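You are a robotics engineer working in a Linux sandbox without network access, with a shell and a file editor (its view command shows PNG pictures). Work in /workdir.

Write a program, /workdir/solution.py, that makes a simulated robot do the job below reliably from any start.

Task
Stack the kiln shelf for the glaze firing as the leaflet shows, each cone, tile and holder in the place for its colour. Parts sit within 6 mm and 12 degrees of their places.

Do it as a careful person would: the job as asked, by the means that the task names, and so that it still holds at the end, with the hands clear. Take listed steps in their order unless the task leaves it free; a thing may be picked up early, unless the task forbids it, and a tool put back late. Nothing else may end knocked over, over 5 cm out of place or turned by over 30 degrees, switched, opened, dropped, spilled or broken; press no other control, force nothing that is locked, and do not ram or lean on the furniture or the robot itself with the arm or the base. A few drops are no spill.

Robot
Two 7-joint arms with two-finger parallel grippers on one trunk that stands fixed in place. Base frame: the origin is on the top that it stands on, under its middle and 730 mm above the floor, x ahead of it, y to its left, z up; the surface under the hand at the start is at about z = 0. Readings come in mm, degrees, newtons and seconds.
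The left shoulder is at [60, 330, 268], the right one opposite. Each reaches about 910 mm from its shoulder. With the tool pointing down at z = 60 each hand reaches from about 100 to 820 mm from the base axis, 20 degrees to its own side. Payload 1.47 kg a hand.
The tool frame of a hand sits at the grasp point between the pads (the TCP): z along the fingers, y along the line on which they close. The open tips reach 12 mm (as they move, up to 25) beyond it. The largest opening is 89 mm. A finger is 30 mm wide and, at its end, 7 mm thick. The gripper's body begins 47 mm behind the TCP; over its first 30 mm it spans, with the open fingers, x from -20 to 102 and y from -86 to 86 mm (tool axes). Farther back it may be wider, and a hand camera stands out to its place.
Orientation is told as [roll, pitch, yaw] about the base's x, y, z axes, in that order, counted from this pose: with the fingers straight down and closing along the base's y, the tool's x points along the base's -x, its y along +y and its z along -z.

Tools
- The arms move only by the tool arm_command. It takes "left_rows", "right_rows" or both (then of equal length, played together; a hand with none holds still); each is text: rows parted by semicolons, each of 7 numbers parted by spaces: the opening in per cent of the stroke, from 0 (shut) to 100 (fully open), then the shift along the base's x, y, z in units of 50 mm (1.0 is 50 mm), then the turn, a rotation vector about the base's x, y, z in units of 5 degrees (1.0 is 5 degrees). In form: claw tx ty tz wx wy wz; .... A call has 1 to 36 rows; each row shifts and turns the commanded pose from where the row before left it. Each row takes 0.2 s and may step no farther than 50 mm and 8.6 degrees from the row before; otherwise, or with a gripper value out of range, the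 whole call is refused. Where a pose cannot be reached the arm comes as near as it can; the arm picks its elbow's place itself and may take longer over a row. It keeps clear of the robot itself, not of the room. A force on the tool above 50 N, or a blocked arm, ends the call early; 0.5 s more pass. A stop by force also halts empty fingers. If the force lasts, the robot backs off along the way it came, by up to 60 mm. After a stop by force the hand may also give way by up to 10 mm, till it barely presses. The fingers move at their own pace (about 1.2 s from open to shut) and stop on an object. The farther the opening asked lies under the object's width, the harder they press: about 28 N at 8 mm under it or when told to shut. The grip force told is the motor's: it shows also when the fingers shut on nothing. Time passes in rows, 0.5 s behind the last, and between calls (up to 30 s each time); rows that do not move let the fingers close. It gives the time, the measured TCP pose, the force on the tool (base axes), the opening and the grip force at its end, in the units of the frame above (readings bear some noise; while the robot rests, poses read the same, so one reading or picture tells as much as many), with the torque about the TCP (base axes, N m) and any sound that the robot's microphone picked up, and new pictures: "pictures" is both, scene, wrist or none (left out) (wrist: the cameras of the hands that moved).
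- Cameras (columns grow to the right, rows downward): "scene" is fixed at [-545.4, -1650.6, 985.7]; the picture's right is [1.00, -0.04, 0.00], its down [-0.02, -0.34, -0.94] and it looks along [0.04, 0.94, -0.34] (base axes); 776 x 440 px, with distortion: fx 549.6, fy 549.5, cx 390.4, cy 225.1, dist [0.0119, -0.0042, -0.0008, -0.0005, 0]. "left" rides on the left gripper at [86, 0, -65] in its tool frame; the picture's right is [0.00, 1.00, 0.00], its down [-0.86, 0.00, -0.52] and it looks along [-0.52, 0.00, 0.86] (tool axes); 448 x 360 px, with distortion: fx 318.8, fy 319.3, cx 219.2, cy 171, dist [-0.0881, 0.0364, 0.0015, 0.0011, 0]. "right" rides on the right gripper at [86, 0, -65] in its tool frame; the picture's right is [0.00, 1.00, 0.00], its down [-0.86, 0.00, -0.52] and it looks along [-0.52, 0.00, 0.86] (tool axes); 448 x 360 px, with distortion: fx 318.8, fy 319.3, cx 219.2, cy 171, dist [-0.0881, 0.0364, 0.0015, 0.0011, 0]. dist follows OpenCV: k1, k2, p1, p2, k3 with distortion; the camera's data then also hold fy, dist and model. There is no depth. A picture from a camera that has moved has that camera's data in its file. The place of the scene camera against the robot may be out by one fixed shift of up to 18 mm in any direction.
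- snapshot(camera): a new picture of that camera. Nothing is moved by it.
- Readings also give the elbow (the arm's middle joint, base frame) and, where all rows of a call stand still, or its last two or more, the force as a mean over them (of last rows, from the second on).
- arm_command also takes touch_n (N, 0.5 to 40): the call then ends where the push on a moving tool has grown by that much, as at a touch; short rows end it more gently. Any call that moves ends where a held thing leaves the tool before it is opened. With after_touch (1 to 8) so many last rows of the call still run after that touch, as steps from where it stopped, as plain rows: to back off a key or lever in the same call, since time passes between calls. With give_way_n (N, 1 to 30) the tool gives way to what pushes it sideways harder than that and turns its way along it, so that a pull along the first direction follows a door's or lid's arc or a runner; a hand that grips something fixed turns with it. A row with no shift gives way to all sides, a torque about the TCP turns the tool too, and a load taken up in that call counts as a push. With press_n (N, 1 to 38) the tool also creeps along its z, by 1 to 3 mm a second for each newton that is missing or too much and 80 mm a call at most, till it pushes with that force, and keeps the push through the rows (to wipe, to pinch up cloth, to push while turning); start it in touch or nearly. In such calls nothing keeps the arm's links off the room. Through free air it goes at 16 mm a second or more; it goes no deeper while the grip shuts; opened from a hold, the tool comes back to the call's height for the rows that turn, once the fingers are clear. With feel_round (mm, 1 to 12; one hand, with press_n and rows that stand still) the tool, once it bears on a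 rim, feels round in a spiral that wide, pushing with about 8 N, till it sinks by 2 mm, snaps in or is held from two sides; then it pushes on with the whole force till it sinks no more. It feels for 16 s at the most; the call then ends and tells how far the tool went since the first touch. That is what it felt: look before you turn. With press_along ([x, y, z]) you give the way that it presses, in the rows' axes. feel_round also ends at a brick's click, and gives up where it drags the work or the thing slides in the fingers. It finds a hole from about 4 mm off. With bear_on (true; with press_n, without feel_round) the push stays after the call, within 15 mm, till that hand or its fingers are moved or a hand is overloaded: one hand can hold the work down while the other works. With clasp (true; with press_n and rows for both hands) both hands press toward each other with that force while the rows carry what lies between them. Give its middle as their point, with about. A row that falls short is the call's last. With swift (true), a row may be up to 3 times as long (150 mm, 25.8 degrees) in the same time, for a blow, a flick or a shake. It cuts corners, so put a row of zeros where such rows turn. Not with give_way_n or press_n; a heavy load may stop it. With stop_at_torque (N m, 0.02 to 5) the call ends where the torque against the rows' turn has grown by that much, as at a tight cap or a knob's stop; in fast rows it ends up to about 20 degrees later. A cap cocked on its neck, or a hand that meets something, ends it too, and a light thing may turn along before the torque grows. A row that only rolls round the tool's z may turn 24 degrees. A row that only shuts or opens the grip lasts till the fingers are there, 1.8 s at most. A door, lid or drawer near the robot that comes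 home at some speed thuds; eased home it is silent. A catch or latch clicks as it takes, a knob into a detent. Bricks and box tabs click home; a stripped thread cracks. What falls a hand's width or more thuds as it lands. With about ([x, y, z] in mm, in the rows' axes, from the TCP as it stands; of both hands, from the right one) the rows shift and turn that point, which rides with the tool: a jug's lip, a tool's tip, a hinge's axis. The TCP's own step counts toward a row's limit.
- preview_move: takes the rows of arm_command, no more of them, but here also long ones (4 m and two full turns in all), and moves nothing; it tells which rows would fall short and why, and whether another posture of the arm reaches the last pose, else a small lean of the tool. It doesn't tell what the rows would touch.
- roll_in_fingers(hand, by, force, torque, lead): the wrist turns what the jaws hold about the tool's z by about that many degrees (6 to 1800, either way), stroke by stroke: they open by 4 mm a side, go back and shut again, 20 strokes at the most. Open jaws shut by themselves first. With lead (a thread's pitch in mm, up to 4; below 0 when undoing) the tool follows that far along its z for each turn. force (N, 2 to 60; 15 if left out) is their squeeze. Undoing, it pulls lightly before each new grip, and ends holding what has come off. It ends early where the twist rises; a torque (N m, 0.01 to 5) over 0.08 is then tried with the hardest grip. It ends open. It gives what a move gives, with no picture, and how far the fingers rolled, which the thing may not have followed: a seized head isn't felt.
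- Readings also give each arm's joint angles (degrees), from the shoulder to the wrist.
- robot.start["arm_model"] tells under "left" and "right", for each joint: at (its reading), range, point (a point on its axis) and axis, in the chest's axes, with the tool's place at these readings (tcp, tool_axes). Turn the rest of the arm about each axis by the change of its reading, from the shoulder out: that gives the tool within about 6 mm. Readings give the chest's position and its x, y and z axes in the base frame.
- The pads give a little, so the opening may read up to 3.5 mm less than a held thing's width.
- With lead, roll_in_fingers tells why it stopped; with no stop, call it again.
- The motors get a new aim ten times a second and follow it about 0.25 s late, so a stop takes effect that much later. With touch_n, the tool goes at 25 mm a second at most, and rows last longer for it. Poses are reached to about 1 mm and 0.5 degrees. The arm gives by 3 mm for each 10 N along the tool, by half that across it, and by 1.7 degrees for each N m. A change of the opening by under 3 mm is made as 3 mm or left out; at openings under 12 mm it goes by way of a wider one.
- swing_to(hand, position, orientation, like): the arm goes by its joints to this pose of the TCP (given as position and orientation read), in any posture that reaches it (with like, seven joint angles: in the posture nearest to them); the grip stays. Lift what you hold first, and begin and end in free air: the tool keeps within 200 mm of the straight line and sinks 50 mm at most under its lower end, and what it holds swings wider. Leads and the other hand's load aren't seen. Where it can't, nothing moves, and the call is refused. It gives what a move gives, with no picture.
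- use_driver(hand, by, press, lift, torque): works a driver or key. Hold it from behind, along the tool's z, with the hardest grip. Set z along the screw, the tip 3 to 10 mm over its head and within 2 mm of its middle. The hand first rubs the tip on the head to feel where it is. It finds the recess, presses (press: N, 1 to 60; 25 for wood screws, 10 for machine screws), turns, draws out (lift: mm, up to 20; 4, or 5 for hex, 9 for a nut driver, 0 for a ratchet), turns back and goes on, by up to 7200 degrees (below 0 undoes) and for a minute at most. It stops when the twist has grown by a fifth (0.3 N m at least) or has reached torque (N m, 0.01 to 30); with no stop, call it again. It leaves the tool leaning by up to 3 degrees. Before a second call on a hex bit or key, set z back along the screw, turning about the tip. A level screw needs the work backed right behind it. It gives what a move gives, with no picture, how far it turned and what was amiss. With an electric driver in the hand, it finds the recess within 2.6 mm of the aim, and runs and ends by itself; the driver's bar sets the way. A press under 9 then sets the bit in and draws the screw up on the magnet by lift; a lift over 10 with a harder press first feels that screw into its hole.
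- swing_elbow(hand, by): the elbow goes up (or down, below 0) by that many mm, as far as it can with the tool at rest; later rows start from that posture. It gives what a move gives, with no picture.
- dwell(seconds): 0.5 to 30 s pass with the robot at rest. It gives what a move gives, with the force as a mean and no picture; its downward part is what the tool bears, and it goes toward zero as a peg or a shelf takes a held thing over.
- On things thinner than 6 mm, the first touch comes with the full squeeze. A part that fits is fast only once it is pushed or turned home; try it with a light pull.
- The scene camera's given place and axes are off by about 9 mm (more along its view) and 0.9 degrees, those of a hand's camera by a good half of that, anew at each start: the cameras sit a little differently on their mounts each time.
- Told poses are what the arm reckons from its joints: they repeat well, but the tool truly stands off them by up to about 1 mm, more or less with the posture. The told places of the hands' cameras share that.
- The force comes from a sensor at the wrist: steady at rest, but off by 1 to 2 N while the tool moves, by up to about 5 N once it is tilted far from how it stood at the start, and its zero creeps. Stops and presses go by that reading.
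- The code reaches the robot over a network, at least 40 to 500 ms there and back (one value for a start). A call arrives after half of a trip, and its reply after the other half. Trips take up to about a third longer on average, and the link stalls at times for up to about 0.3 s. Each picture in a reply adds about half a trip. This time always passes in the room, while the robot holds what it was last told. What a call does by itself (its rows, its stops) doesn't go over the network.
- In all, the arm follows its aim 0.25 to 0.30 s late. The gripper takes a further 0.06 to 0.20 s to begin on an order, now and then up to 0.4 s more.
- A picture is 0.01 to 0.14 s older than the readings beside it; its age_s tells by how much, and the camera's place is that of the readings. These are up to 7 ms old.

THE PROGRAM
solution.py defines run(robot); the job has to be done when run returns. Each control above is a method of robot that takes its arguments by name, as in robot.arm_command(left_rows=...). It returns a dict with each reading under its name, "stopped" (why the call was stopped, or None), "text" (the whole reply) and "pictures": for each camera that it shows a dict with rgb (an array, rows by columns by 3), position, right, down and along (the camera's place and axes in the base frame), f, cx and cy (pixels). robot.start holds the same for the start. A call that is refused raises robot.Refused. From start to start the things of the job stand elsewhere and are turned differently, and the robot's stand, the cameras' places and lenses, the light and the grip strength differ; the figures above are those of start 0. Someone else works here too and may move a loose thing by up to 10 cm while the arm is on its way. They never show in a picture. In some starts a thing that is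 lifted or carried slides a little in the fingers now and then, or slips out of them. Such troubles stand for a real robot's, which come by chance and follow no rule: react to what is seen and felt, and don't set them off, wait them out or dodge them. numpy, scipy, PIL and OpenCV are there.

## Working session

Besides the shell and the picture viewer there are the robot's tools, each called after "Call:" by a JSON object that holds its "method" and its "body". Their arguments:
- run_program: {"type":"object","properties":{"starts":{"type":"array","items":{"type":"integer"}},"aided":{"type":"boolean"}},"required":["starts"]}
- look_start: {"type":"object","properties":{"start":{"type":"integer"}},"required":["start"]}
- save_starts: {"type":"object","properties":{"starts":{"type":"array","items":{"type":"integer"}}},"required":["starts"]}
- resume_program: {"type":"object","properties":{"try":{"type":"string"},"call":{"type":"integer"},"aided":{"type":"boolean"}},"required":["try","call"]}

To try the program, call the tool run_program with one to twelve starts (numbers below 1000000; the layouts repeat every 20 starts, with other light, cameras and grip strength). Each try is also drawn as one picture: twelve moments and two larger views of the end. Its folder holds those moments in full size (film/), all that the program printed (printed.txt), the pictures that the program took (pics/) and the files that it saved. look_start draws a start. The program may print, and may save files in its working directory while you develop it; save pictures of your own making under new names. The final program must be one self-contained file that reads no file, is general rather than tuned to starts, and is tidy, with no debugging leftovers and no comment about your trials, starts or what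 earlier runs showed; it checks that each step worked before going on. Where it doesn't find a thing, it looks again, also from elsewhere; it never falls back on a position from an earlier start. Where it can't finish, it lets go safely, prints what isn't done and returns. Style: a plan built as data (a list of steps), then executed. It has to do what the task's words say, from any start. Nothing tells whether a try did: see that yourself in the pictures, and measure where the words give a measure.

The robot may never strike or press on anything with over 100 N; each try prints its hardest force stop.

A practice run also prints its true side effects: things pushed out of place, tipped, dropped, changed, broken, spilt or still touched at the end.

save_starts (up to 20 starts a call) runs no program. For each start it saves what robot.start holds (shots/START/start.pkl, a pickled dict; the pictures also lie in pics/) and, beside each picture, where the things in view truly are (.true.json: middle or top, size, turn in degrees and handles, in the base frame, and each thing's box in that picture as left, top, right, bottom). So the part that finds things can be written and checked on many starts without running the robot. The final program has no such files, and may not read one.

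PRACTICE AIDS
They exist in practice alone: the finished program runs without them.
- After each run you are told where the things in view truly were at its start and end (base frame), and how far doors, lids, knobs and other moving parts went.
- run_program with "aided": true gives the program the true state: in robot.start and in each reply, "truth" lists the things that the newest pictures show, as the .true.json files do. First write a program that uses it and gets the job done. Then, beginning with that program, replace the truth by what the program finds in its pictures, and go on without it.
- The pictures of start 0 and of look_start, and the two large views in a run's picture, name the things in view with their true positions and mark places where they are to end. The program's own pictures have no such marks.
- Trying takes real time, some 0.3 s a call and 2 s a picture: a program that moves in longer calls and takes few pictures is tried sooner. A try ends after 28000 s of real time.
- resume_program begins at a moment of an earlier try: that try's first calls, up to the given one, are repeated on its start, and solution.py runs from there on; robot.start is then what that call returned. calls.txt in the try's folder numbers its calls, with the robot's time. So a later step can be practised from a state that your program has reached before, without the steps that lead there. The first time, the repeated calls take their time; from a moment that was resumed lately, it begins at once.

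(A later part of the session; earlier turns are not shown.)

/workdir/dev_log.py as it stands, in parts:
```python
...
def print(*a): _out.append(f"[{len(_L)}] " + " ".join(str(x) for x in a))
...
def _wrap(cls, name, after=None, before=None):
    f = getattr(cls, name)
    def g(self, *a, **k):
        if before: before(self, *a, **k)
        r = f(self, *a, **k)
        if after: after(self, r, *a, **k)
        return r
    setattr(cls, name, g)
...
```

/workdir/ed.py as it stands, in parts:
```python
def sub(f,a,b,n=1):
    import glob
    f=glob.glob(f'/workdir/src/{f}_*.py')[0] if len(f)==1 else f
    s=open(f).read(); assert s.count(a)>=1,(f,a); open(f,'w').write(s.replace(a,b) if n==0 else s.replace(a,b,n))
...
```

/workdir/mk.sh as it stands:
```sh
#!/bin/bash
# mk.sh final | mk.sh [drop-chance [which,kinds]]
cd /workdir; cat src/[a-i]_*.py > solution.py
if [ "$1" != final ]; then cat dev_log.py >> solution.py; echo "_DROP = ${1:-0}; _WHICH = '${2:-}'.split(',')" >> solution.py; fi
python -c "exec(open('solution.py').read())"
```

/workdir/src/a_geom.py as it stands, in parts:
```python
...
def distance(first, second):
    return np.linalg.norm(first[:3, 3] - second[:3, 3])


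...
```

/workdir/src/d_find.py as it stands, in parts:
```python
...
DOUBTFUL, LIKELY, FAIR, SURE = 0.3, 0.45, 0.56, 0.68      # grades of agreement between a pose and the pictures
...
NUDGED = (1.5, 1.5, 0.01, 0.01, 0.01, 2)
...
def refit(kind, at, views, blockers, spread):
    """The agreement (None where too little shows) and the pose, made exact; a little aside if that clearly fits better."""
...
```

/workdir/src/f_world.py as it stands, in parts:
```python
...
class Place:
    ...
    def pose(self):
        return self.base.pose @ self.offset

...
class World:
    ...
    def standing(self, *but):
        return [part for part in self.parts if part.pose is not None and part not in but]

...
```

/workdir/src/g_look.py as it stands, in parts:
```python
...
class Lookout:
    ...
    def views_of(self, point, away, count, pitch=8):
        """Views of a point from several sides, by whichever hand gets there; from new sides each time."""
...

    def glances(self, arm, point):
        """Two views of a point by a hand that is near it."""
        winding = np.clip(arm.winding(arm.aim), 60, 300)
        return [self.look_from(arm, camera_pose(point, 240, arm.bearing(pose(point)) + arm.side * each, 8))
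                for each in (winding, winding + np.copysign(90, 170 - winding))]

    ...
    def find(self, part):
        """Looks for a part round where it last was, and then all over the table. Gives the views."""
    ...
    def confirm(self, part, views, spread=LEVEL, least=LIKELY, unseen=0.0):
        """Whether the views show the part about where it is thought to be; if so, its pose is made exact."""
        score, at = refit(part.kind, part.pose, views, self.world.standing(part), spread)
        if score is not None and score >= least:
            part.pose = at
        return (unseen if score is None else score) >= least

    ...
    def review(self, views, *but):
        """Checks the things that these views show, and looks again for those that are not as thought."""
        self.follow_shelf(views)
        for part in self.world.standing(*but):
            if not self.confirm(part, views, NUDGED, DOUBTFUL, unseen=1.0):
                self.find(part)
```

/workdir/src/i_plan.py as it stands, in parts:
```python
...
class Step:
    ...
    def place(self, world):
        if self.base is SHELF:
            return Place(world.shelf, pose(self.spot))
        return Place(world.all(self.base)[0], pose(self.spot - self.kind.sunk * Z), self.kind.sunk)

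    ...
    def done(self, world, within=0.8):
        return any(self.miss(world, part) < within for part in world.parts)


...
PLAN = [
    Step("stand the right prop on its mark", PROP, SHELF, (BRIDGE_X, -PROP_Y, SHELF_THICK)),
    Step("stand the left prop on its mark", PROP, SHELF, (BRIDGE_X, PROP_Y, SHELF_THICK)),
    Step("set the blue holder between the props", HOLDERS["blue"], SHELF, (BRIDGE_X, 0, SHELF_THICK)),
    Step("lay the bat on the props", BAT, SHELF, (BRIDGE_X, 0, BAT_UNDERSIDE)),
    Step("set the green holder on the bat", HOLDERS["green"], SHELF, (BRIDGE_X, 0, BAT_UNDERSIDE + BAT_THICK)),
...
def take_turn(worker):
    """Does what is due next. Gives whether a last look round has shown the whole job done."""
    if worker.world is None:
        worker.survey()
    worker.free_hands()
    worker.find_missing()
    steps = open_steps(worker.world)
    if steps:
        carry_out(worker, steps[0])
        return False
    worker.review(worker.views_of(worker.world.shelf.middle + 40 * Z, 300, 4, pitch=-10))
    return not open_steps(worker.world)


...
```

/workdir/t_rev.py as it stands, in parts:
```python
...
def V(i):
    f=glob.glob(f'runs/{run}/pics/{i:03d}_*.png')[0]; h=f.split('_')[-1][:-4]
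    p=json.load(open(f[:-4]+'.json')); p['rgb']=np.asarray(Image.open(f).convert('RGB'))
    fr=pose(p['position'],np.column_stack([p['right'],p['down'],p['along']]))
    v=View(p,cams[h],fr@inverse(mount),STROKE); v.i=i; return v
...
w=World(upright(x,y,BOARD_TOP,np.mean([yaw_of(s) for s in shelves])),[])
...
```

```bash
cd /workdir && cat ed.py && python - <<'E'
from ed import *
sub('g','''        for part in self.world.standing(*but):
            if not self.confirm(part, views, NUDGED, DOUBTFUL, unseen=1.0):
                self.find(part)
''','''        for part in self.world.standing(*but):
            before = part.pose
            there = self.confirm(part, views, NUDGED, DOUBTFUL, unseen=1.0)
            if distance(part.pose, before) > 2.5:       # seen from one side only, its distance may be misjudged
                part.pose = before
                there = self.confirm(part, views + self.look_round(part.middle), NUDGED, DOUBTFUL, unseen=1.0)
            if not there:
                self.find(part)
''')
sub('g','''    def glances(self, arm, point):''','''    def look_round(self, point):
        """Slanting views of a point from four sides, which also show what stands under the bat."""
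        return self.views_of(point, 300, 4, pitch=-10)

    def glances(self, arm, point):''')
sub('i','''worker.views_of(worker.world.shelf.middle + 40 * Z, 300, 4, pitch=-10)''','''worker.look_round(worker.world.shelf.middle + 40 * Z)''')
E
cat >> t_rev.py <<'E'
p=done[0][1]; p.pose=PLAN[0].place(w).pose@pose((.7,.5,0))
for ids in ((187,188,211,213,215,218),(211,213,215,218)):
    vs=[V(i) for i in ids]
    score,at=refit(p.kind,p.pose,vs,w.standing(p),NUDGED); print(ids,score,(at-p.pose)[:3,3])
E
python t_rev.py 029_start2015 | tail -3; cat dev_log.py; cat src/e_arm.py | head -150
```

```text
def sub(f,a,b,n=1):
    import glob
    f=glob.glob(f'/workdir/src/{f}_*.py')[0] if len(f)==1 else f
    s=open(f).read(); assert s.count(a)>=1,(f,a); open(f,'w').write(s.replace(a,b) if n==0 else s.replace(a,b,n))
def cut(f,a,b,new):
    import glob
    f=glob.glob(f'/workdir/src/{f}_*.py')[0] if len(f)==1 else f
    s=open(f).read(); i=s.index(a); j=s.index(b,i+1) if b else len(s); open(f,'w').write(s[:i]+new+s[j:])
   prop:0.81 prop:0.20 blue holder:0.16 bat:0.21 green holder:0.13 setter:0.09 shelf 0.6844957339263888
(187, 188, 211, 213, 215, 218) 0.6642626902792763 [-0.65  0.47 -0.  ]
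(211, 213, 215, 218) 0.7768828067801365 [-1.05  0.34 -0.  ]


# ================================================================ DEV ONLY
import pickle, time, traceback
np.set_printoptions(suppress=True, precision=2, linewidth=200)
_L = []; _out = []; _p = print; _W = []; _E = []; _S = []; _N = {}
def print(*a): _out.append(f"[{len(_L)}] " + " ".join(str(x) for x in a))
class _Proxy:
    def __init__(s, r):
        s.r, s.start = r, r.start; s.Refused = r.Refused
        s.rng = np.random.default_rng(int(abs(sum(r.start['left_position'])) * 10 + r.start['pictures']['left']['rgb'].sum()) % 100000); s.drop = False
    def __getattr__(s, n):
        f = getattr(s.r, n)
        def g(**k):
            fake = False
            if n == 'arm_command' and s.drop and k.get('touch_n') == 3:
                s.drop -= 1
                if not s.drop:
                    fake = True
                    key = [x for x in k if x.endswith('_rows')][0]; rows = k[key].split(';')
                    cut = int(s.rng.integers(0, max(1, len(rows) - 2))); claw = float(rows[0].split()[0])
                    rows = rows[:cut] + [f"{min(100, claw + 16)} " + r.split(' ', 1)[1] for r in rows[cut:cut + 2]] + [f"{min(100, claw + 16)} 0 0 0 0 0 0"] * 3
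                    k = {key: ';'.join(rows[-36:]), 'touch_n': 3}; print('INJECTED DROP at row', cut)
            rep = dict(f(**k))
            if fake: rep['stopped'] = 'stopped: the held thing left the tool (injected)'; _W[0].fake = True
            _L.append((n, k, rep))
            if 'sound' in rep.get('text', '').lower() or 'thud' in rep.get('text', ''): print('SOUND', [l for l in rep['text'].split('\n') if 'sound' in l.lower() or 'thud' in l])
            return rep
        return g
def _kind_of(n):
    for w, k in (('prop', PROP), ('bat', BAT), ('setter', SETTER), ('shelf', SHELF)):
        if w in n: return k
    for D, k in ((HOLDERS, 'holder'), (CONES, 'cone'), (TILES, 'tile')):
        if k in n: return ([v for c, v in D.items() if c in n] + [None])[0]
def _err(kind, at):
    T = next((r['truth'] for n, k, r in _L[::-1] if r.get('pictures') and 'truth' in r), [])
    T = [t for t in T if _kind_of(t['name']) is kind]
    if not T or at is None: return ''
    m = apply(at, kind.middle); t = min(T, key=lambda t: np.linalg.norm(m - t['centre']))
    return f"err {(m - t['centre']).round(1)} {wrap(yaw_of(at) - t['yaw'] - 90, kind.period):.1f} tilt {tilt_of(at):.0f}/{t['tilt']}"
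def _wrap(cls, name, after=None, before=None):
    f = getattr(cls, name)
    def g(self, *a, **k):
        if before: before(self, *a, **k)
        r = f(self, *a, **k)
        if after: after(self, r, *a, **k)
        return r
    setattr(cls, name, g)
def _ag(world, part, at, views):
    if at is None: return None
    r = agreement(part.kind, at, views, world.standing(part), None)
    return r if r is None else round(r, 2)
def _vid(views): return [v.call for v in views]
_wrap(Arm, 'view', lambda a, v: setattr(v, 'call', len(_L)))
def _searched(world, at, part, views, floor, spread, rests, *more):
    print('search', part.kind.name, None if at is None else (_ag(world, part, at, nearest_views(views, apply(at, part.kind.middle), ())), apply(at, part.kind.middle).round().tolist(), round(yaw_of(at)), round(tilt_of(at))), _err(part.kind, at) if len(rests) > 1 or part.last is not None else '')
    if at is not None: _E.append((len(_L), part.kind.name, at.copy()))
    _S.append(dict(call=len(_L), part=world.parts.index(part), poses=[p.pose for p in world.parts], last=part.last, views=_vid(views), floor=(floor.xy[0, 0], floor.xy[-1, -1], floor.step), rests=len(rests), spread=spread, at=at, shelf=world.shelf.pose, racks=[(f.kind.name, f.pose) for f in world.fixtures[5:]]))
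_wrap(World, 'search', _searched)
def _confirmed(w, r, part, views, spread=LEVEL, *a, **k):
    s = _ag(w.world, part, part.pose, views)
    if part.kind is SHELF: print('  load shelf', r, s, _err(part.kind, part.pose))
    elif spread is LEVEL or not r or (s is not None and s < 0.45) or distance(part.pose, _before[0]) > 1.2: print('  confirm' if spread is LEVEL else '  review', part.kind.name, r, s, _err(part.kind, part.pose))
    _E.append((len(_L), part.kind.name, part.pose.copy()))
_before = [None]
_wrap(Lookout, 'confirm', _confirmed, lambda w, part, *a, **k: _before.__setitem__(0, part.pose))
def _grip(w, g):
    a, b = g.part.pose @ g.frame, g.place.pose @ g.frame
    print('GRIP', g.part.kind.name, g.arm.name, 'w', g.hold.width, 'yaw', round(heading(a)[0]), round(heading(b)[0]), 'lean', *(round(np.copysign(180 - tilt_of(t), t[2, 0])) for t in (a, b)), 'to', g.place.pose[:3, 3].round(), 'open', g.taking, g.leaving, 'cost', round(g.cost, 1), 'cpu', round(time.process_time() - _t0))
_wrap(Worker, 'reach_for', before=_grip)
def _loaded(w, r, arm, *a, **k):
    g = arm.grip; d = arm.load_at @ g.frame; s = agreement(g.part.kind.shaded, arm.load, [arm.view()], w.world.standing())
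    print('  SLID' if r else '  load', round(s, 2), 'w', arm.opening, d[:3, 3].round(1), turn_vector(d[:3, :3]).round(1)[1], _err(g.part.kind, arm.load))
    _E.append((len(_L), g.part.kind.name, arm.load))
_wrap(Worker, 'see_load', _loaded)
_wrap(Worker, 'let_go', before=lambda w, arm, at: print('  let go', (arm.load - at)[:3, 3].round(1)))
_wrap(Arm, 'feel_round', lambda a, r: print('  feel', [l for l in a.reply['text'].split('\n') if 'first touch' in l], a.reply['stopped']))
def _carry(w, arm, place):
    name = arm.grip.part.kind.name; _N[name] = _N.get(name, 0) + 1
    if _N[name] == 1 and arm.robot.rng.random() < _DROP and any(x in name for x in _WHICH): arm.robot.drop = int(arm.robot.rng.integers(1, 3))
_wrap(Worker, 'carry', before=_carry)
_wrap(Worker, 'carry_along', lambda w, r, *a: r or print('  carry interrupted'))
_wrap(Lookout, 'follow_shelf', lambda w, r, views: print('  load shelf', round(agreement(SHELF, w.world.shelf.pose, views, w.world.standing(), 1.0), 2), _err(SHELF, w.world.shelf.pose)))
_wrap(Worker, '__init__', lambda w, r, *a: _W.append(w))
_run = run
def run(robot):
    global _t0
    _t0 = time.process_time()
    try: _run(_Proxy(robot))
    except Exception: print(traceback.format_exc())
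    print('cpu', round(time.process_time() - _t0), 'calls', len(_L), 'troubles', sum('Trouble:' in l for l in _out))
    open('dev.txt', 'w').write("\n".join(_out) + "\n")
    pickle.dump((dict(robot.start), _L), open('log.pkl', 'wb'))
    pickle.dump(({a.name: (a.camera.mount, a.camera.cast) for a in _W[0].arms}, _E), open('est.pkl', 'wb'))
    pickle.dump(_S, open('search.pkl', 'wb'))
    _p("\n".join(_out[-2:])[-120:])
_open = open_steps
_was = {}
def open_steps(world):
    steps = _open(world)
    for s in PLAN:
        if world and _was.get(s) and s in steps:
            p = min(world.parts, key=lambda p: s.miss(world, p))
            print('REOPENED', s.words, round(s.miss(world, p), 2), None if p.pose is None else (p.pose - s.place(world).pose)[:3, 3].round(1), _err(p.kind, p.pose))
        _was[s] = s not in steps
    return steps


# ---------------------------------------------------------------- the arms

SIDES = {"left": 1, "right": -1}
WRIST = 247.0                   # from the TCP back to the wrist's joints
HOPELESS = 150.0                # the strain of a pose that is not worth trying
MOST_ROWS = 36


class Trouble(Exception):
    """A move or a check that did not come out as it should."""


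def heading(frame):
    """The yaw of a tool pose, and the lean that is left when the yaw is taken out."""
    spin = Rotation.from_matrix(frame[:3, :3] @ FINGERS_DOWN).as_quat(canonical=True)
    yaw = np.degrees(2 * np.arctan2(spin[2], spin[3]))
    return yaw, turn_vector(turn(Z, -yaw) @ frame[:3, :3] @ FINGERS_DOWN)


def camera_pose(target, away, yaw, pitch):
    """The tool pose from which the hand camera looks at a point."""
    axes = tool_axes(yaw, pitch)
    return pose(np.asarray(target) - axes @ (CAMERA_LOOKS * away + CAMERA_AT), axes)


class Arm:
    def __init__(self, robot, name):
        self.robot, self.name, self.side = robot, name, SIDES[name]
        self.shoulder = np.array(robot.start["chest position"]) + robot.start["arm_model"][name]["point"][0]
        self.camera = Camera()
        self.reply = robot.start
        self.aim = self.tool
        self.asked_opening = STROKE
        self.grip = None                            # how it holds a part, while it does
        self.seat, self.load_at = None, None        # the part in the tool's axes: as taken or last slid, and as last seen

    @property
    def tool(self):
        roll, pitch, yaw = self.reply[f"{self.name}_orientation"]
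        return pose(self.reply[f"{self.name}_position"], tool_axes(yaw, pitch, roll))

    @property
    def opening(self):
        return self.reply[f"{self.name}_gripper_width"]

    @property
    def joints(self):
        return self.reply[f"{self.name}_joint angles"]

    @property
    def load(self):
        return self.tool @ self.load_at

    @property
    def pinches(self):
        return self.opening > self.asked_opening + 1.5

    def holds(self, width):
        return -4.0 < self.opening - width < 2.0

    def bearing(self, frame):
        out = frame[:3, 3] - self.shoulder
        return np.degrees(np.arctan2(out[1], out[0]))

    def winding(self, frame):
        """About how far the wrist is wound at a pose, 0 to 360 degrees; both ends are its stops."""
        return self.side * (heading(frame)[0] - self.bearing(frame)) % 360

    def strain(self, tool):
        """A cost for poses that lean, wind the wrist near its stops, lie far out or come close to either shoulder."""
        wrist = tool[:3, 3] - WRIST * tool[:3, 2]
        own, other = (np.linalg.norm((wrist - self.shoulder * (1, side, 1))[:2]) for side in (1, -1))
        wound, lean = abs(self.winding(tool) - 180), 180 - tilt_of(tool)
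        if wound > 165 or not 140 < own < 730 or other < 150:
            return HOPELESS
        return (lean / (7 if tool[2, 0] < -0.1 else 10) + max(0.0, wound - 125) / 6
                + max(0.0, own - 480) / 50 + max(0.0, 240 - own) / 4 + max(0.0, 240 - other) / 8)

    def route(self, goals, step, swivel):
        """Poses along straight lines through the goals, turning the way round that the wrist can."""
        points, start = [], self.aim
        by_joint = self.joints[6] + 180
        wound = by_joint + wrap(self.winding(start) - by_joint)
        for end in goals:
            (yaw, lean), (end_yaw, end_lean) = heading(start), heading(end)
            swept = self.bearing(end) - self.bearing(start)
            swing = wrap(end_yaw - yaw)
            if abs(swing) > 15 or abs(swept) > 15:
                swing = self.side * (self.winding(end) - wound) + swept
            wound += self.side * (swing - swept)
            angle = abs(swing) + np.linalg.norm(end_lean - lean)
            count = int(np.ceil(max(distance(start, end) / step, angle / swivel, 0.5)))
            for share in np.arange(1, count + 1) / count:
                points.append(pose(start[:3, 3] + share * (end[:3, 3] - start[:3, 3]),
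                                   turn(Z, yaw + share * swing) @ turn(lean + share * (end_lean - lean), 1.0) @ FINGERS_DOWN))
            start = end
        return points

    def rows(self, goals, step, swivel):
        points = [self.aim] + self.route(goals, step, swivel)
        return [np.r_[(end[:3, 3] - start[:3, 3]) / 50, turn_vector(end[:3, :3] @ start[:3, :3].T) / 5]
                for start, end in zip(points, points[1:])]

    def as_text(self, rows):
        claw = np.clip(100 * self.asked_opening / STROKE, 0, 100)
        return {f"{self.name}_rows": ";".join(" ".join(f"{v:.5f}" for v in (claw, *row)) for row in rows)}

    def can_reach(self, *goals):
        try:
            return "fall short" not in self.robot.preview_move(**self.as_text(self.rows(goals, 160.0, 60.0)))["text"]
        except self.robot.Refused:
            return False

    def move(self, *goals, step=40.0, swivel=8.0, opening=None, picture=False, **guard):
        """Goes through the poses in straight lines, as near as it can. Gives whether a touch ended the move."""
        if opening is not None:
            self.asked_opening = opening
        rows = self.rows(goals, step, swivel) + [np.zeros(6)] * (picture or not goals)
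        for first in range(0, len(rows), MOST_ROWS):
            last = first + MOST_ROWS >= len(rows)
            self.reply = self.robot.arm_command(**self.as_text(rows[first:first + MOST_ROWS]), **guard,
                                                **({"pictures": "wrist"} if picture and last else {}))
            if self.reply["stopped"]:
                self.aim = self.tool
                if guard and "as much as was asked" in self.reply["stopped"]:
                    return True
                raise Trouble(f"the {self.name} arm {self.reply['stopped']}")
        if goals and (distance(goals[-1], self.tool) > 2.0 or angle_between(goals[-1], self.tool) > 1.5):
            self.aim = self.tool
        elif goals:
            self.aim = shifted(goals[-1], 0.2 * (self.tool[:3, 3] - goals[-1][:3, 3]))
        return False

    def go(self, *goals, **how):
        """A move that has to arrive."""
        if self.move(*goals, **how):
            raise Trouble(f"the {self.name} hand touched something on its way")
        if distance(goals[-1], self.tool) > 5 or angle_between(goals[-1], self.tool) > 4:
            raise Trouble(f"the {self.name} arm fell short")

    def feel_round(self):
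        """Rubs a load round on a rim, till it sinks into the hole or the search is given up."""
        with contextlib.suppress(Trouble):
            self.move(press_n=6, feel_round=4, press_along=[0, 0, -1], picture=True)
        self.aim = self.tool

    def swing(self, goal):
        """Goes by the joints to a pose with the fingers down, in the posture with the elbow straight up."""
```

```bash
cd /workdir && cat >> dev_log.py <<'E'
_wrap(Lookout, 'look_round', lambda w, r, point: print('ROUND', point.round(), len(r)))
E
./mk.sh && echo ok
```

```text
ok
```

Call:
{"method": "run_program", "body": {"starts": [3015,3008,3014,3003,3006,3011], "aided": true}}

```text
start 3015: the program ran to its end; ended at 777 s after 298 calls; force stops 0; side effects: none; picture: runs/031_start3015/film.png
truly, at the start (base frame, mm): kiln prop middle [332.0, 83.0, 40.0], turned -108.0 degrees; kiln prop middle [305.0, 234.0, 40.0], turned 162.0 degrees; narrow kiln bat middle [413.0, 140.0, 27.0], turned -90.0 degrees; test setter middle [144.0, 83.0, 21.0], turned -102.0 degrees; pink witness cone middle [188.0, -280.0, 45.0], turned -90.0 degrees; yellow witness cone middle [188.0, -340.0, 45.0], turned -90.0 degrees; white witness cone middle [188.0, -220.0, 45.0], turned -90.0 degrees; pale blue glaze tile middle [268.0, -315.0, 42.0], turned -90.0 degrees; unfired blue phone holder middle [353.0, -298.0, 32.0], turned 42.0 degrees; pale green glaze tile middle [268.0, -245.0, 42.0], turned -90.0 degrees; unfired green phone holder middle [290.0, -406.0, 30.0], turned -83.0 degrees; glaze load leaflet middle [578.0, 195.0, 133.0], turned -90.0 degrees; marked kiln shelf middle [303.0, -75.0, 18.0], turned -90.0 degrees; kiln load ware board middle [303.0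, -75.0, 11.0], turned -90.0 degrees; stout former middle [378.0, -749.0, 21.0], turned -90.0 degrees; former rest middle [378.0, -770.0, 6.0], turned -90.0 degrees
truly, at the end (base frame, mm): kiln prop middle [365.0, -154.0, 52.0], turned 90.0 degrees; kiln prop middle [363.0, 5.0, 52.0], turned 90.0 degrees; narrow kiln bat middle [364.0, -75.0, 84.0], turned -90.0 degrees; test setter middle [250.0, -74.0, 33.0], turned -89.0 degrees; pink witness cone middle [249.0, -5.0, 66.0], turned -89.0 degrees; yellow witness cone middle [250.0, -36.0, 66.0], turned -89.0 degrees; white witness cone middle [250.0, -68.0, 66.0], turned -89.0 degrees; pale blue glaze tile middle [251.0, -104.0, 61.0], turned -91.0 degrees; unfired blue phone holder middle [363.0, -75.0, 44.0], turned -90.0 degrees; pale green glaze tile middle [251.0, -138.0, 61.0], turned -89.0 degrees; unfired green phone holder middle [363.0, -74.0, 109.0], turned -90.0 degrees; stout former middle [378.0, -749.0, 21.0], turned -90.0 degrees; glaze load leaflet middle [578.0, 195.0, 133.0], turned -90.0 degrees
[298] The shelf is stacked.
[298] cpu 50 calls 298 troubles 1

start 3008: the program ran to its end; ended at 780 s after 283 calls; force stops 0; side effects: none; picture: runs/031_start3008/film.png
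truly, at the start (base frame, mm): kiln prop middle [308.0, 120.0, 40.0], turned -90.0 degrees; kiln prop middle [349.0, 186.0, 40.0], turned -26.0 degrees; narrow kiln bat middle [413.0, 190.0, 27.0], turned -90.0 degrees; test setter middle [169.0, 136.0, 21.0], turned -5.0 degrees; pink witness cone middle [188.0, -230.0, 45.0], turned -90.0 degrees; yellow witness cone middle [188.0, -290.0, 45.0], turned -90.0 degrees; white witness cone middle [188.0, -170.0, 45.0], turned -90.0 degrees; pale blue glaze tile middle [268.0, -265.0, 42.0], turned -90.0 degrees; unfired blue phone holder middle [378.0, -186.0, 32.0], turned -90.0 degrees; pale green glaze tile middle [268.0, -195.0, 42.0], turned -90.0 degrees; unfired green phone holder middle [474.0, -165.0, 30.0], turned 80.0 degrees; glaze load leaflet middle [578.0, 245.0, 133.0], turned -90.0 degrees; marked kiln shelf middle [303.0, -25.0, 18.0], turned -90.0 degrees; kiln load ware board middle [303.0, -25.0, 11.0], turned -90.0 degrees
truly, at the end (base frame, mm): kiln prop middle [364.0, -104.0, 52.0], turned -90.0 degrees; kiln prop middle [364.0, 54.0, 52.0], turned -90.0 degrees; narrow kiln bat middle [363.0, -26.0, 84.0], turned 90.0 degrees; test setter middle [248.0, -25.0, 33.0], turned -89.0 degrees; pink witness cone middle [247.0, 43.0, 66.0], turned -89.0 degrees; yellow witness cone middle [247.0, 13.0, 66.0], turned -89.0 degrees; white witness cone middle [248.0, -19.0, 66.0], turned -89.0 degrees; pale blue glaze tile middle [249.0, -55.0, 61.0], turned -89.0 degrees; unfired blue phone holder middle [363.0, -24.0, 44.0], turned -90.0 degrees; pale green glaze tile middle [250.0, -88.0, 61.0], turned -89.0 degrees; unfired green phone holder middle [363.0, -25.0, 109.0], turned -90.0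 degrees; stout former middle [378.0, -699.0, 21.0], turned -90.0 degrees; glaze load leaflet middle [578.0, 245.0, 133.0], turned -90.0 degrees; former rest middle [378.0, -720.0, 6.0], turned -90.0 degrees
[283] The shelf is stacked.
[283] cpu 36 calls 283 troubles 0

start 3014: the program ran to its end; ended at 652 s after 241 calls; force stops 0; side effects: none; picture: runs/031_start3014/film.png
truly, at the start (base frame, mm): kiln prop middle [368.0, 188.0, 40.0], turned -80.0 degrees; kiln prop middle [370.0, 322.0, 40.0], turned -62.0 degrees; narrow kiln bat middle [463.0, 240.0, 27.0], turned -90.0 degrees; test setter middle [221.0, 223.0, 21.0], turned -26.0 degrees; pink witness cone middle [238.0, -180.0, 45.0], turned -90.0 degrees; pale blue glaze tile middle [318.0, -215.0, 42.0], turned -90.0 degrees; unfired blue phone holder middle [195.0, -52.0, 32.0], turned 152.0 degrees; pale green glaze tile middle [318.0, -145.0, 42.0], turned -90.0 degrees; unfired green phone holder middle [525.0, -151.0, 30.0], turned 31.0 degrees; marked kiln shelf middle [353.0, 25.0, 18.0], turned -90.0 degrees; kiln load ware board middle [353.0, 25.0, 11.0], turned -90.0 degrees; glaze load leaflet middle [628.0, 295.0, 133.0], turned -90.0 degrees
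truly, at the end (base frame, mm): kiln prop middle [413.0, -55.0, 52.0], turned 90.0 degrees; kiln prop middle [413.0, 106.0, 52.0], turned 90.0 degrees; narrow kiln bat middle [413.0, 25.0, 84.0], turned 90.0 degrees; test setter middle [299.0, 25.0, 33.0], turned -90.0 degrees; pink witness cone middle [299.0, 92.0, 66.0], turned -90.0 degrees; yellow witness cone middle [298.0, 61.0, 66.0], turned -90.0 degrees; white witness cone middle [299.0, 32.0, 66.0], turned -90.0 degrees; pale blue glaze tile middle [299.0, -5.0, 61.0], turned -90.0 degrees; unfired blue phone holder middle [413.0, 26.0, 44.0], turned -90.0 degrees; pale green glaze tile middle [300.0, -39.0, 61.0], turned -90.0 degrees; unfired green phone holder middle [413.0, 25.0, 109.0], turned -90.0 degrees; stout former middle [428.0, -649.0, 21.0], turned -90.0 degrees; former rest middle [428.0, -670.0, 6.0], turned -90.0 degrees; black tray middle [238.0, -725.0, 15.0], turned -90.0 degrees; glaze load leaflet middle [628.0, 295.0, 133.0], turned -90.0 degrees
[241] The shelf is stacked.
[241] cpu 30 calls 241 troubles 0

start 3003: the program ran to its end; ended at 771 s after 297 calls; force stops 0; side effects: none; picture: runs/031_start3003/film.png
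truly, at the start (base frame, mm): kiln prop middle [302.0, 173.0, 40.0], turned 41.0 degrees; kiln prop middle [290.0, 273.0, 40.0], turned 68.0 degrees; narrow kiln bat middle [413.0, 190.0, 27.0], turned -90.0 degrees; test setter middle [145.0, 188.0, 21.0], turned -134.0 degrees; pink witness cone middle [188.0, -230.0, 45.0], turned -90.0 degrees; yellow witness cone middle [188.0, -290.0, 45.0], turned -90.0 degrees; white witness cone middle [188.0, -170.0, 45.0], turned -90.0 degrees; pale blue glaze tile middle [268.0, -265.0, 42.0], turned -90.0 degrees; unfired blue phone holder middle [378.0, -186.0, 32.0], turned -90.0 degrees; pale green glaze tile middle [268.0, -195.0, 42.0], turned -90.0 degrees; unfired green phone holder middle [474.0, -86.0, 30.0], turned 95.0 degrees; glaze load leaflet middle [579.0, 217.0, 133.0], turned -90.0 degrees; marked kiln shelf middle [303.0, -25.0, 18.0], turned -90.0 degrees; kiln load ware board middle [303.0, -25.0, 11.0], turned -90.0 degrees
truly, at the end (base frame, mm): kiln prop middle [363.0, -105.0, 52.0], turned 90.0 degrees; kiln prop middle [363.0, 55.0, 52.0], turned -90.0 degrees; narrow kiln bat middle [363.0, -25.0, 84.0], turned 90.0 degrees; test setter middle [248.0, -26.0, 33.0], turned -91.0 degrees; pink witness cone middle [249.0, 42.0, 66.0], turned -91.0 degrees; yellow witness cone middle [248.0, 11.0, 66.0], turned -90.0 degrees; white witness cone middle [247.0, -20.0, 66.0], turned -90.0 degrees; pale blue glaze tile middle [248.0, -56.0, 61.0], turned -91.0 degrees; unfired blue phone holder middle [363.0, -24.0, 44.0], turned -90.0 degrees; pale green glaze tile middle [247.0, -89.0, 61.0], turned -91.0 degrees; unfired green phone holder middle [362.0, -25.0, 109.0], turned -90.0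 degrees; stout former middle [378.0, -699.0, 21.0], turned -90.0 degrees; former rest middle [378.0, -720.0, 6.0], turned -90.0 degrees; glaze load leaflet middle [579.0, 217.0, 133.0], turned -90.0 degrees
[297] The shelf is stacked.
[297] cpu 43 calls 297 troubles 1

start 3006: the program ran to its end; ended at 702 s after 270 calls; force stops 0; side effects: none; picture: runs/031_start3006/film.png
truly, at the start (base frame, mm): kiln prop middle [383.0, 301.0, 40.0], turned 171.0 degrees; kiln prop middle [361.0, 191.0, 40.0], turned 30.0 degrees; narrow kiln bat middle [463.0, 240.0, 27.0], turned -90.0 degrees; test setter middle [226.0, 222.0, 21.0], turned 21.0 degrees; pink witness cone middle [238.0, -180.0, 45.0], turned -90.0 degrees; white witness cone middle [238.0, -120.0, 45.0], turned -90.0 degrees; pale blue glaze tile middle [318.0, -215.0, 42.0], turned -90.0 degrees; unfired blue phone holder middle [407.0, -122.0, 32.0], turned -179.0 degrees; pale green glaze tile middle [318.0, -145.0, 42.0], turned -90.0 degrees; unfired green phone holder middle [496.0, -308.0, 29.0], turned 172.0 degrees; marked kiln shelf middle [353.0, 25.0, 18.0], turned -90.0 degrees; kiln load ware board middle [353.0, 25.0, 11.0], turned -90.0 degrees; glaze load leaflet middle [628.0, 295.0, 133.0], turned -90.0 degrees
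truly, at the end (base frame, mm): kiln prop middle [413.0, 105.0, 52.0], turned -90.0 degrees; kiln prop middle [413.0, -55.0, 52.0], turned -90.0 degrees; narrow kiln bat middle [413.0, 28.0, 84.0], turned 90.0 degrees; test setter middle [298.0, 26.0, 33.0], turned -89.0 degrees; pink witness cone middle [297.0, 95.0, 66.0], turned -89.0 degrees; yellow witness cone middle [297.0, 64.0, 66.0], turned -89.0 degrees; white witness cone middle [298.0, 33.0, 66.0], turned -89.0 degrees; pale blue glaze tile middle [298.0, -4.0, 61.0], turned -89.0 degrees; unfired blue phone holder middle [411.0, 24.0, 44.0], turned -90.0 degrees; pale green glaze tile middle [299.0, -38.0, 61.0], turned -89.0 degrees; unfired green phone holder middle [414.0, 26.0, 109.0], turned -91.0 degrees; stout former middle [428.0, -649.0, 21.0], turned -90.0 degrees; former rest middle [428.0, -670.0, 6.0], turned -90.0 degrees; black tray middle [238.0, -725.0, 15.0], turned -90.0 degrees; glaze load leaflet middle [628.0, 295.0, 133.0], turned -90.0 degrees
[270] The shelf is stacked.
[270] cpu 45 calls 270 troubles 1

start 3011: the program ran to its end; ended at 664 s after 239 calls; force stops 0; side effects: none; picture: runs/031_start3011/film.png
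truly, at the start (base frame, mm): kiln prop middle [327.0, 134.0, 40.0], turned 23.0 degrees; kiln prop middle [328.0, 261.0, 40.0], turned -96.0 degrees; narrow kiln bat middle [463.0, 190.0, 27.0], turned -90.0 degrees; test setter middle [253.0, 193.0, 21.0], turned -90.0 degrees; pink witness cone middle [238.0, -230.0, 45.0], turned -90.0 degrees; yellow witness cone middle [238.0, -290.0, 45.0], turned -90.0 degrees; white witness cone middle [238.0, -170.0, 45.0], turned -90.0 degrees; pale blue glaze tile middle [318.0, -265.0, 42.0], turned -90.0 degrees; unfired blue phone holder middle [428.0, -186.0, 32.0], turned -90.0 degrees; pale green glaze tile middle [318.0, -195.0, 42.0], turned -90.0 degrees; unfired green phone holder middle [486.0, -283.0, 32.0], turned 100.0 degrees; marked kiln shelf middle [353.0, -25.0, 18.0], turned -90.0 degrees; kiln load ware board middle [353.0, -25.0, 11.0], turned -90.0 degrees; glaze load leaflet middle [628.0, 245.0, 133.0], turned -90.0 degrees
truly, at the end (base frame, mm): kiln prop middle [413.0, -104.0, 52.0], turned 90.0 degrees; kiln prop middle [414.0, 56.0, 52.0], turned -90.0 degrees; narrow kiln bat middle [413.0, -24.0, 84.0], turned -90.0 degrees; test setter middle [298.0, -24.0, 33.0], turned -90.0 degrees; pink witness cone middle [298.0, 44.0, 66.0], turned -89.0 degrees; yellow witness cone middle [298.0, 12.0, 66.0], turned -90.0 degrees; white witness cone middle [299.0, -17.0, 66.0], turned -90.0 degrees; pale blue glaze tile middle [299.0, -54.0, 61.0], turned -90.0 degrees; unfired blue phone holder middle [413.0, -23.0, 44.0], turned -90.0 degrees; pale green glaze tile middle [299.0, -87.0, 61.0], turned -90.0 degrees; unfired green phone holder middle [412.0, -24.0, 109.0], turned -89.0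 degrees; stout former middle [428.0, -699.0, 21.0], turned -90.0 degrees; former rest middle [428.0, -720.0, 6.0], turned -90.0 degrees
[239] The shelf is stacked.
[239] cpu 29 calls 239 troubles 0
```

```bash
cd /workdir && for d in runs/031_*; do echo == $d; grep -h -A2 "ROUND\|REOPENED\|Trouble" $d/dev.txt | cut -c1-150 | grep -v "^--" | grep -v "load shelf"; done | head -90
```

```text
== runs/031_start3003
[103] Trouble: the green holder is not between the fingers
[113] search green holder (np.float64(0.84), [536.0, -145.0, 20.0], 177, 0) err [-0.6  0.   0.3] -0.1 tilt 0/0
[295] ROUND [303. -25.  58.] 4
[295]   review prop True 0.59 err [ 0.  -0.8 -0.6] -0.2 tilt 0/0
== runs/031_start3006
[102] Trouble: the green holder is not between the fingers
[112] search green holder (np.float64(0.86), [521.0, -351.0, 20.0], -91, 0) err [-0.1  0.9  0.3] 0.4 tilt 0/0
[259] ROUND [353.  25.  58.] 4
[259]   review blue holder True 0.76 err [ 0.  -0.5  0.6] -0.8 tilt 0/0
[268] ROUND [411. 106.  52.] 4
[268]   review prop True 0.6 err [ 0.5  0.4 -0.5] -0.5 tilt 0/0
[268]   review prop True 0.57 err [-0.1 -0.  -0.5] -0.6 tilt 0/0
== runs/031_start3008
[142] ROUND [ 364. -105.   51.] 4
[150] GRIP yellow cone right w 15 yaw 179 -180 lean -30 -30 to [ 373. -292.   12.] open 35.0 35.0 cost 11.2 cpu 26
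[151]   confirm yellow cone True 0.79 err [-0.9 -0.7  0. ] -2.2 tilt 0/0
[281] ROUND [303. -26.  58.] 4
[281]   review prop True 0.73 err [-0.2 -1.1 -0.6] -0.2 tilt 0/0
== runs/031_start3011
[237] ROUND [352. -25.  58.] 4
[239] The shelf is stacked.
== runs/031_start3014
[240] ROUND [352.  25.  58.] 4
[241] The shelf is stacked.
== runs/031_start3015
[64] Trouble: the blue holder is not between the fingers
[74] search blue holder (np.float64(0.88), [395.0, -346.0, 32.0], 139, 0) err [ 0.6 -0.8  0.3] 0.3 tilt 0/0
[162] ROUND [ 365. -155.   51.] 4
[172] GRIP yellow cone right w 15 yaw 178 180 lean -30 -30 to [ 369. -350.   12.] open 35.0 35.0 cost 11.2 cpu 40
[173]   confirm yellow cone True 0.84 err [-0.2 -0.7 -0. ] -1.2 tilt 0/0
[296] ROUND [303. -76.  58.] 4
[296]   review prop True 0.71 err [ 0.8 -1.3 -0.4] -0.1 tilt 0/0
```

```bash
cd /workdir && ./mk.sh final && cp solution.py old/final_b.py && md5sum solution.py && diff old/final_a.py solution.py; grep -n "DEV\|pickle\|open(\|truth" solution.py; awk 'length>130' solution.py | wc -l; head -40 solution.py
```

```text
02b3ff1e5ff7b712aa4540aa559d2c16  solution.py
1380a1381,1384
>     def look_round(self, point):
>         """Slanting views of a point from four sides, which also show what stands under the bat."""
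>         return self.views_of(point, 300, 4, pitch=-10)
> 
1459c1463,1468
<             if not self.confirm(part, views, NUDGED, DOUBTFUL, unseen=1.0):
---
>             before = part.pose
>             there = self.confirm(part, views, NUDGED, DOUBTFUL, unseen=1.0)
>             if distance(part.pose, before) > 2.5:       # seen from one side only, its distance may be misjudged
>                 part.pose = before
>                 there = self.confirm(part, views + self.look_round(part.middle), NUDGED, DOUBTFUL, unseen=1.0)
>             if not there:
1847c1856
<     worker.review(worker.views_of(worker.world.shelf.middle + 40 * Z, 300, 4, pitch=-10))
---
>     worker.review(worker.look_round(worker.world.shelf.middle + 40 * Z))
0
"""Stacks the kiln shelf for the glaze firing.

PLAN, near the end of this file, lists the leaflet's steps. The shelf and the parts are found by fitting their
shapes to the pictures of the hand cameras. Each step takes one part, watches how it sits in the fingers on the
way, lowers it till it touches, and looks at the result. A part that is moved or lost is sought and taken again.
"""

import contextlib
import functools
import itertools
from dataclasses import dataclass, field, replace

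import cv2
import numpy as np
from scipy import fft, ndimage
from scipy.spatial import ConvexHull
from scipy.spatial.transform import Rotation

# ---------------------------------------------------------------- poses (4 x 4 matrices, mm and degrees)

X, Y, Z = np.eye(3)
FINGERS_DOWN = np.diag([-1.0, 1.0, -1.0])


def turn(axis, degrees):
    return Rotation.from_rotvec(np.asarray(axis, float) * degrees, degrees=True).as_matrix()


def turn_vector(rotation):
    return Rotation.from_matrix(rotation).as_rotvec(degrees=True)


def pose(position=(0, 0, 0), rotation=None):
    out = np.eye(4)
    out[:3, 3] = position
    if rotation is not None:
        out[:3, :3] = rotation
    return out
```

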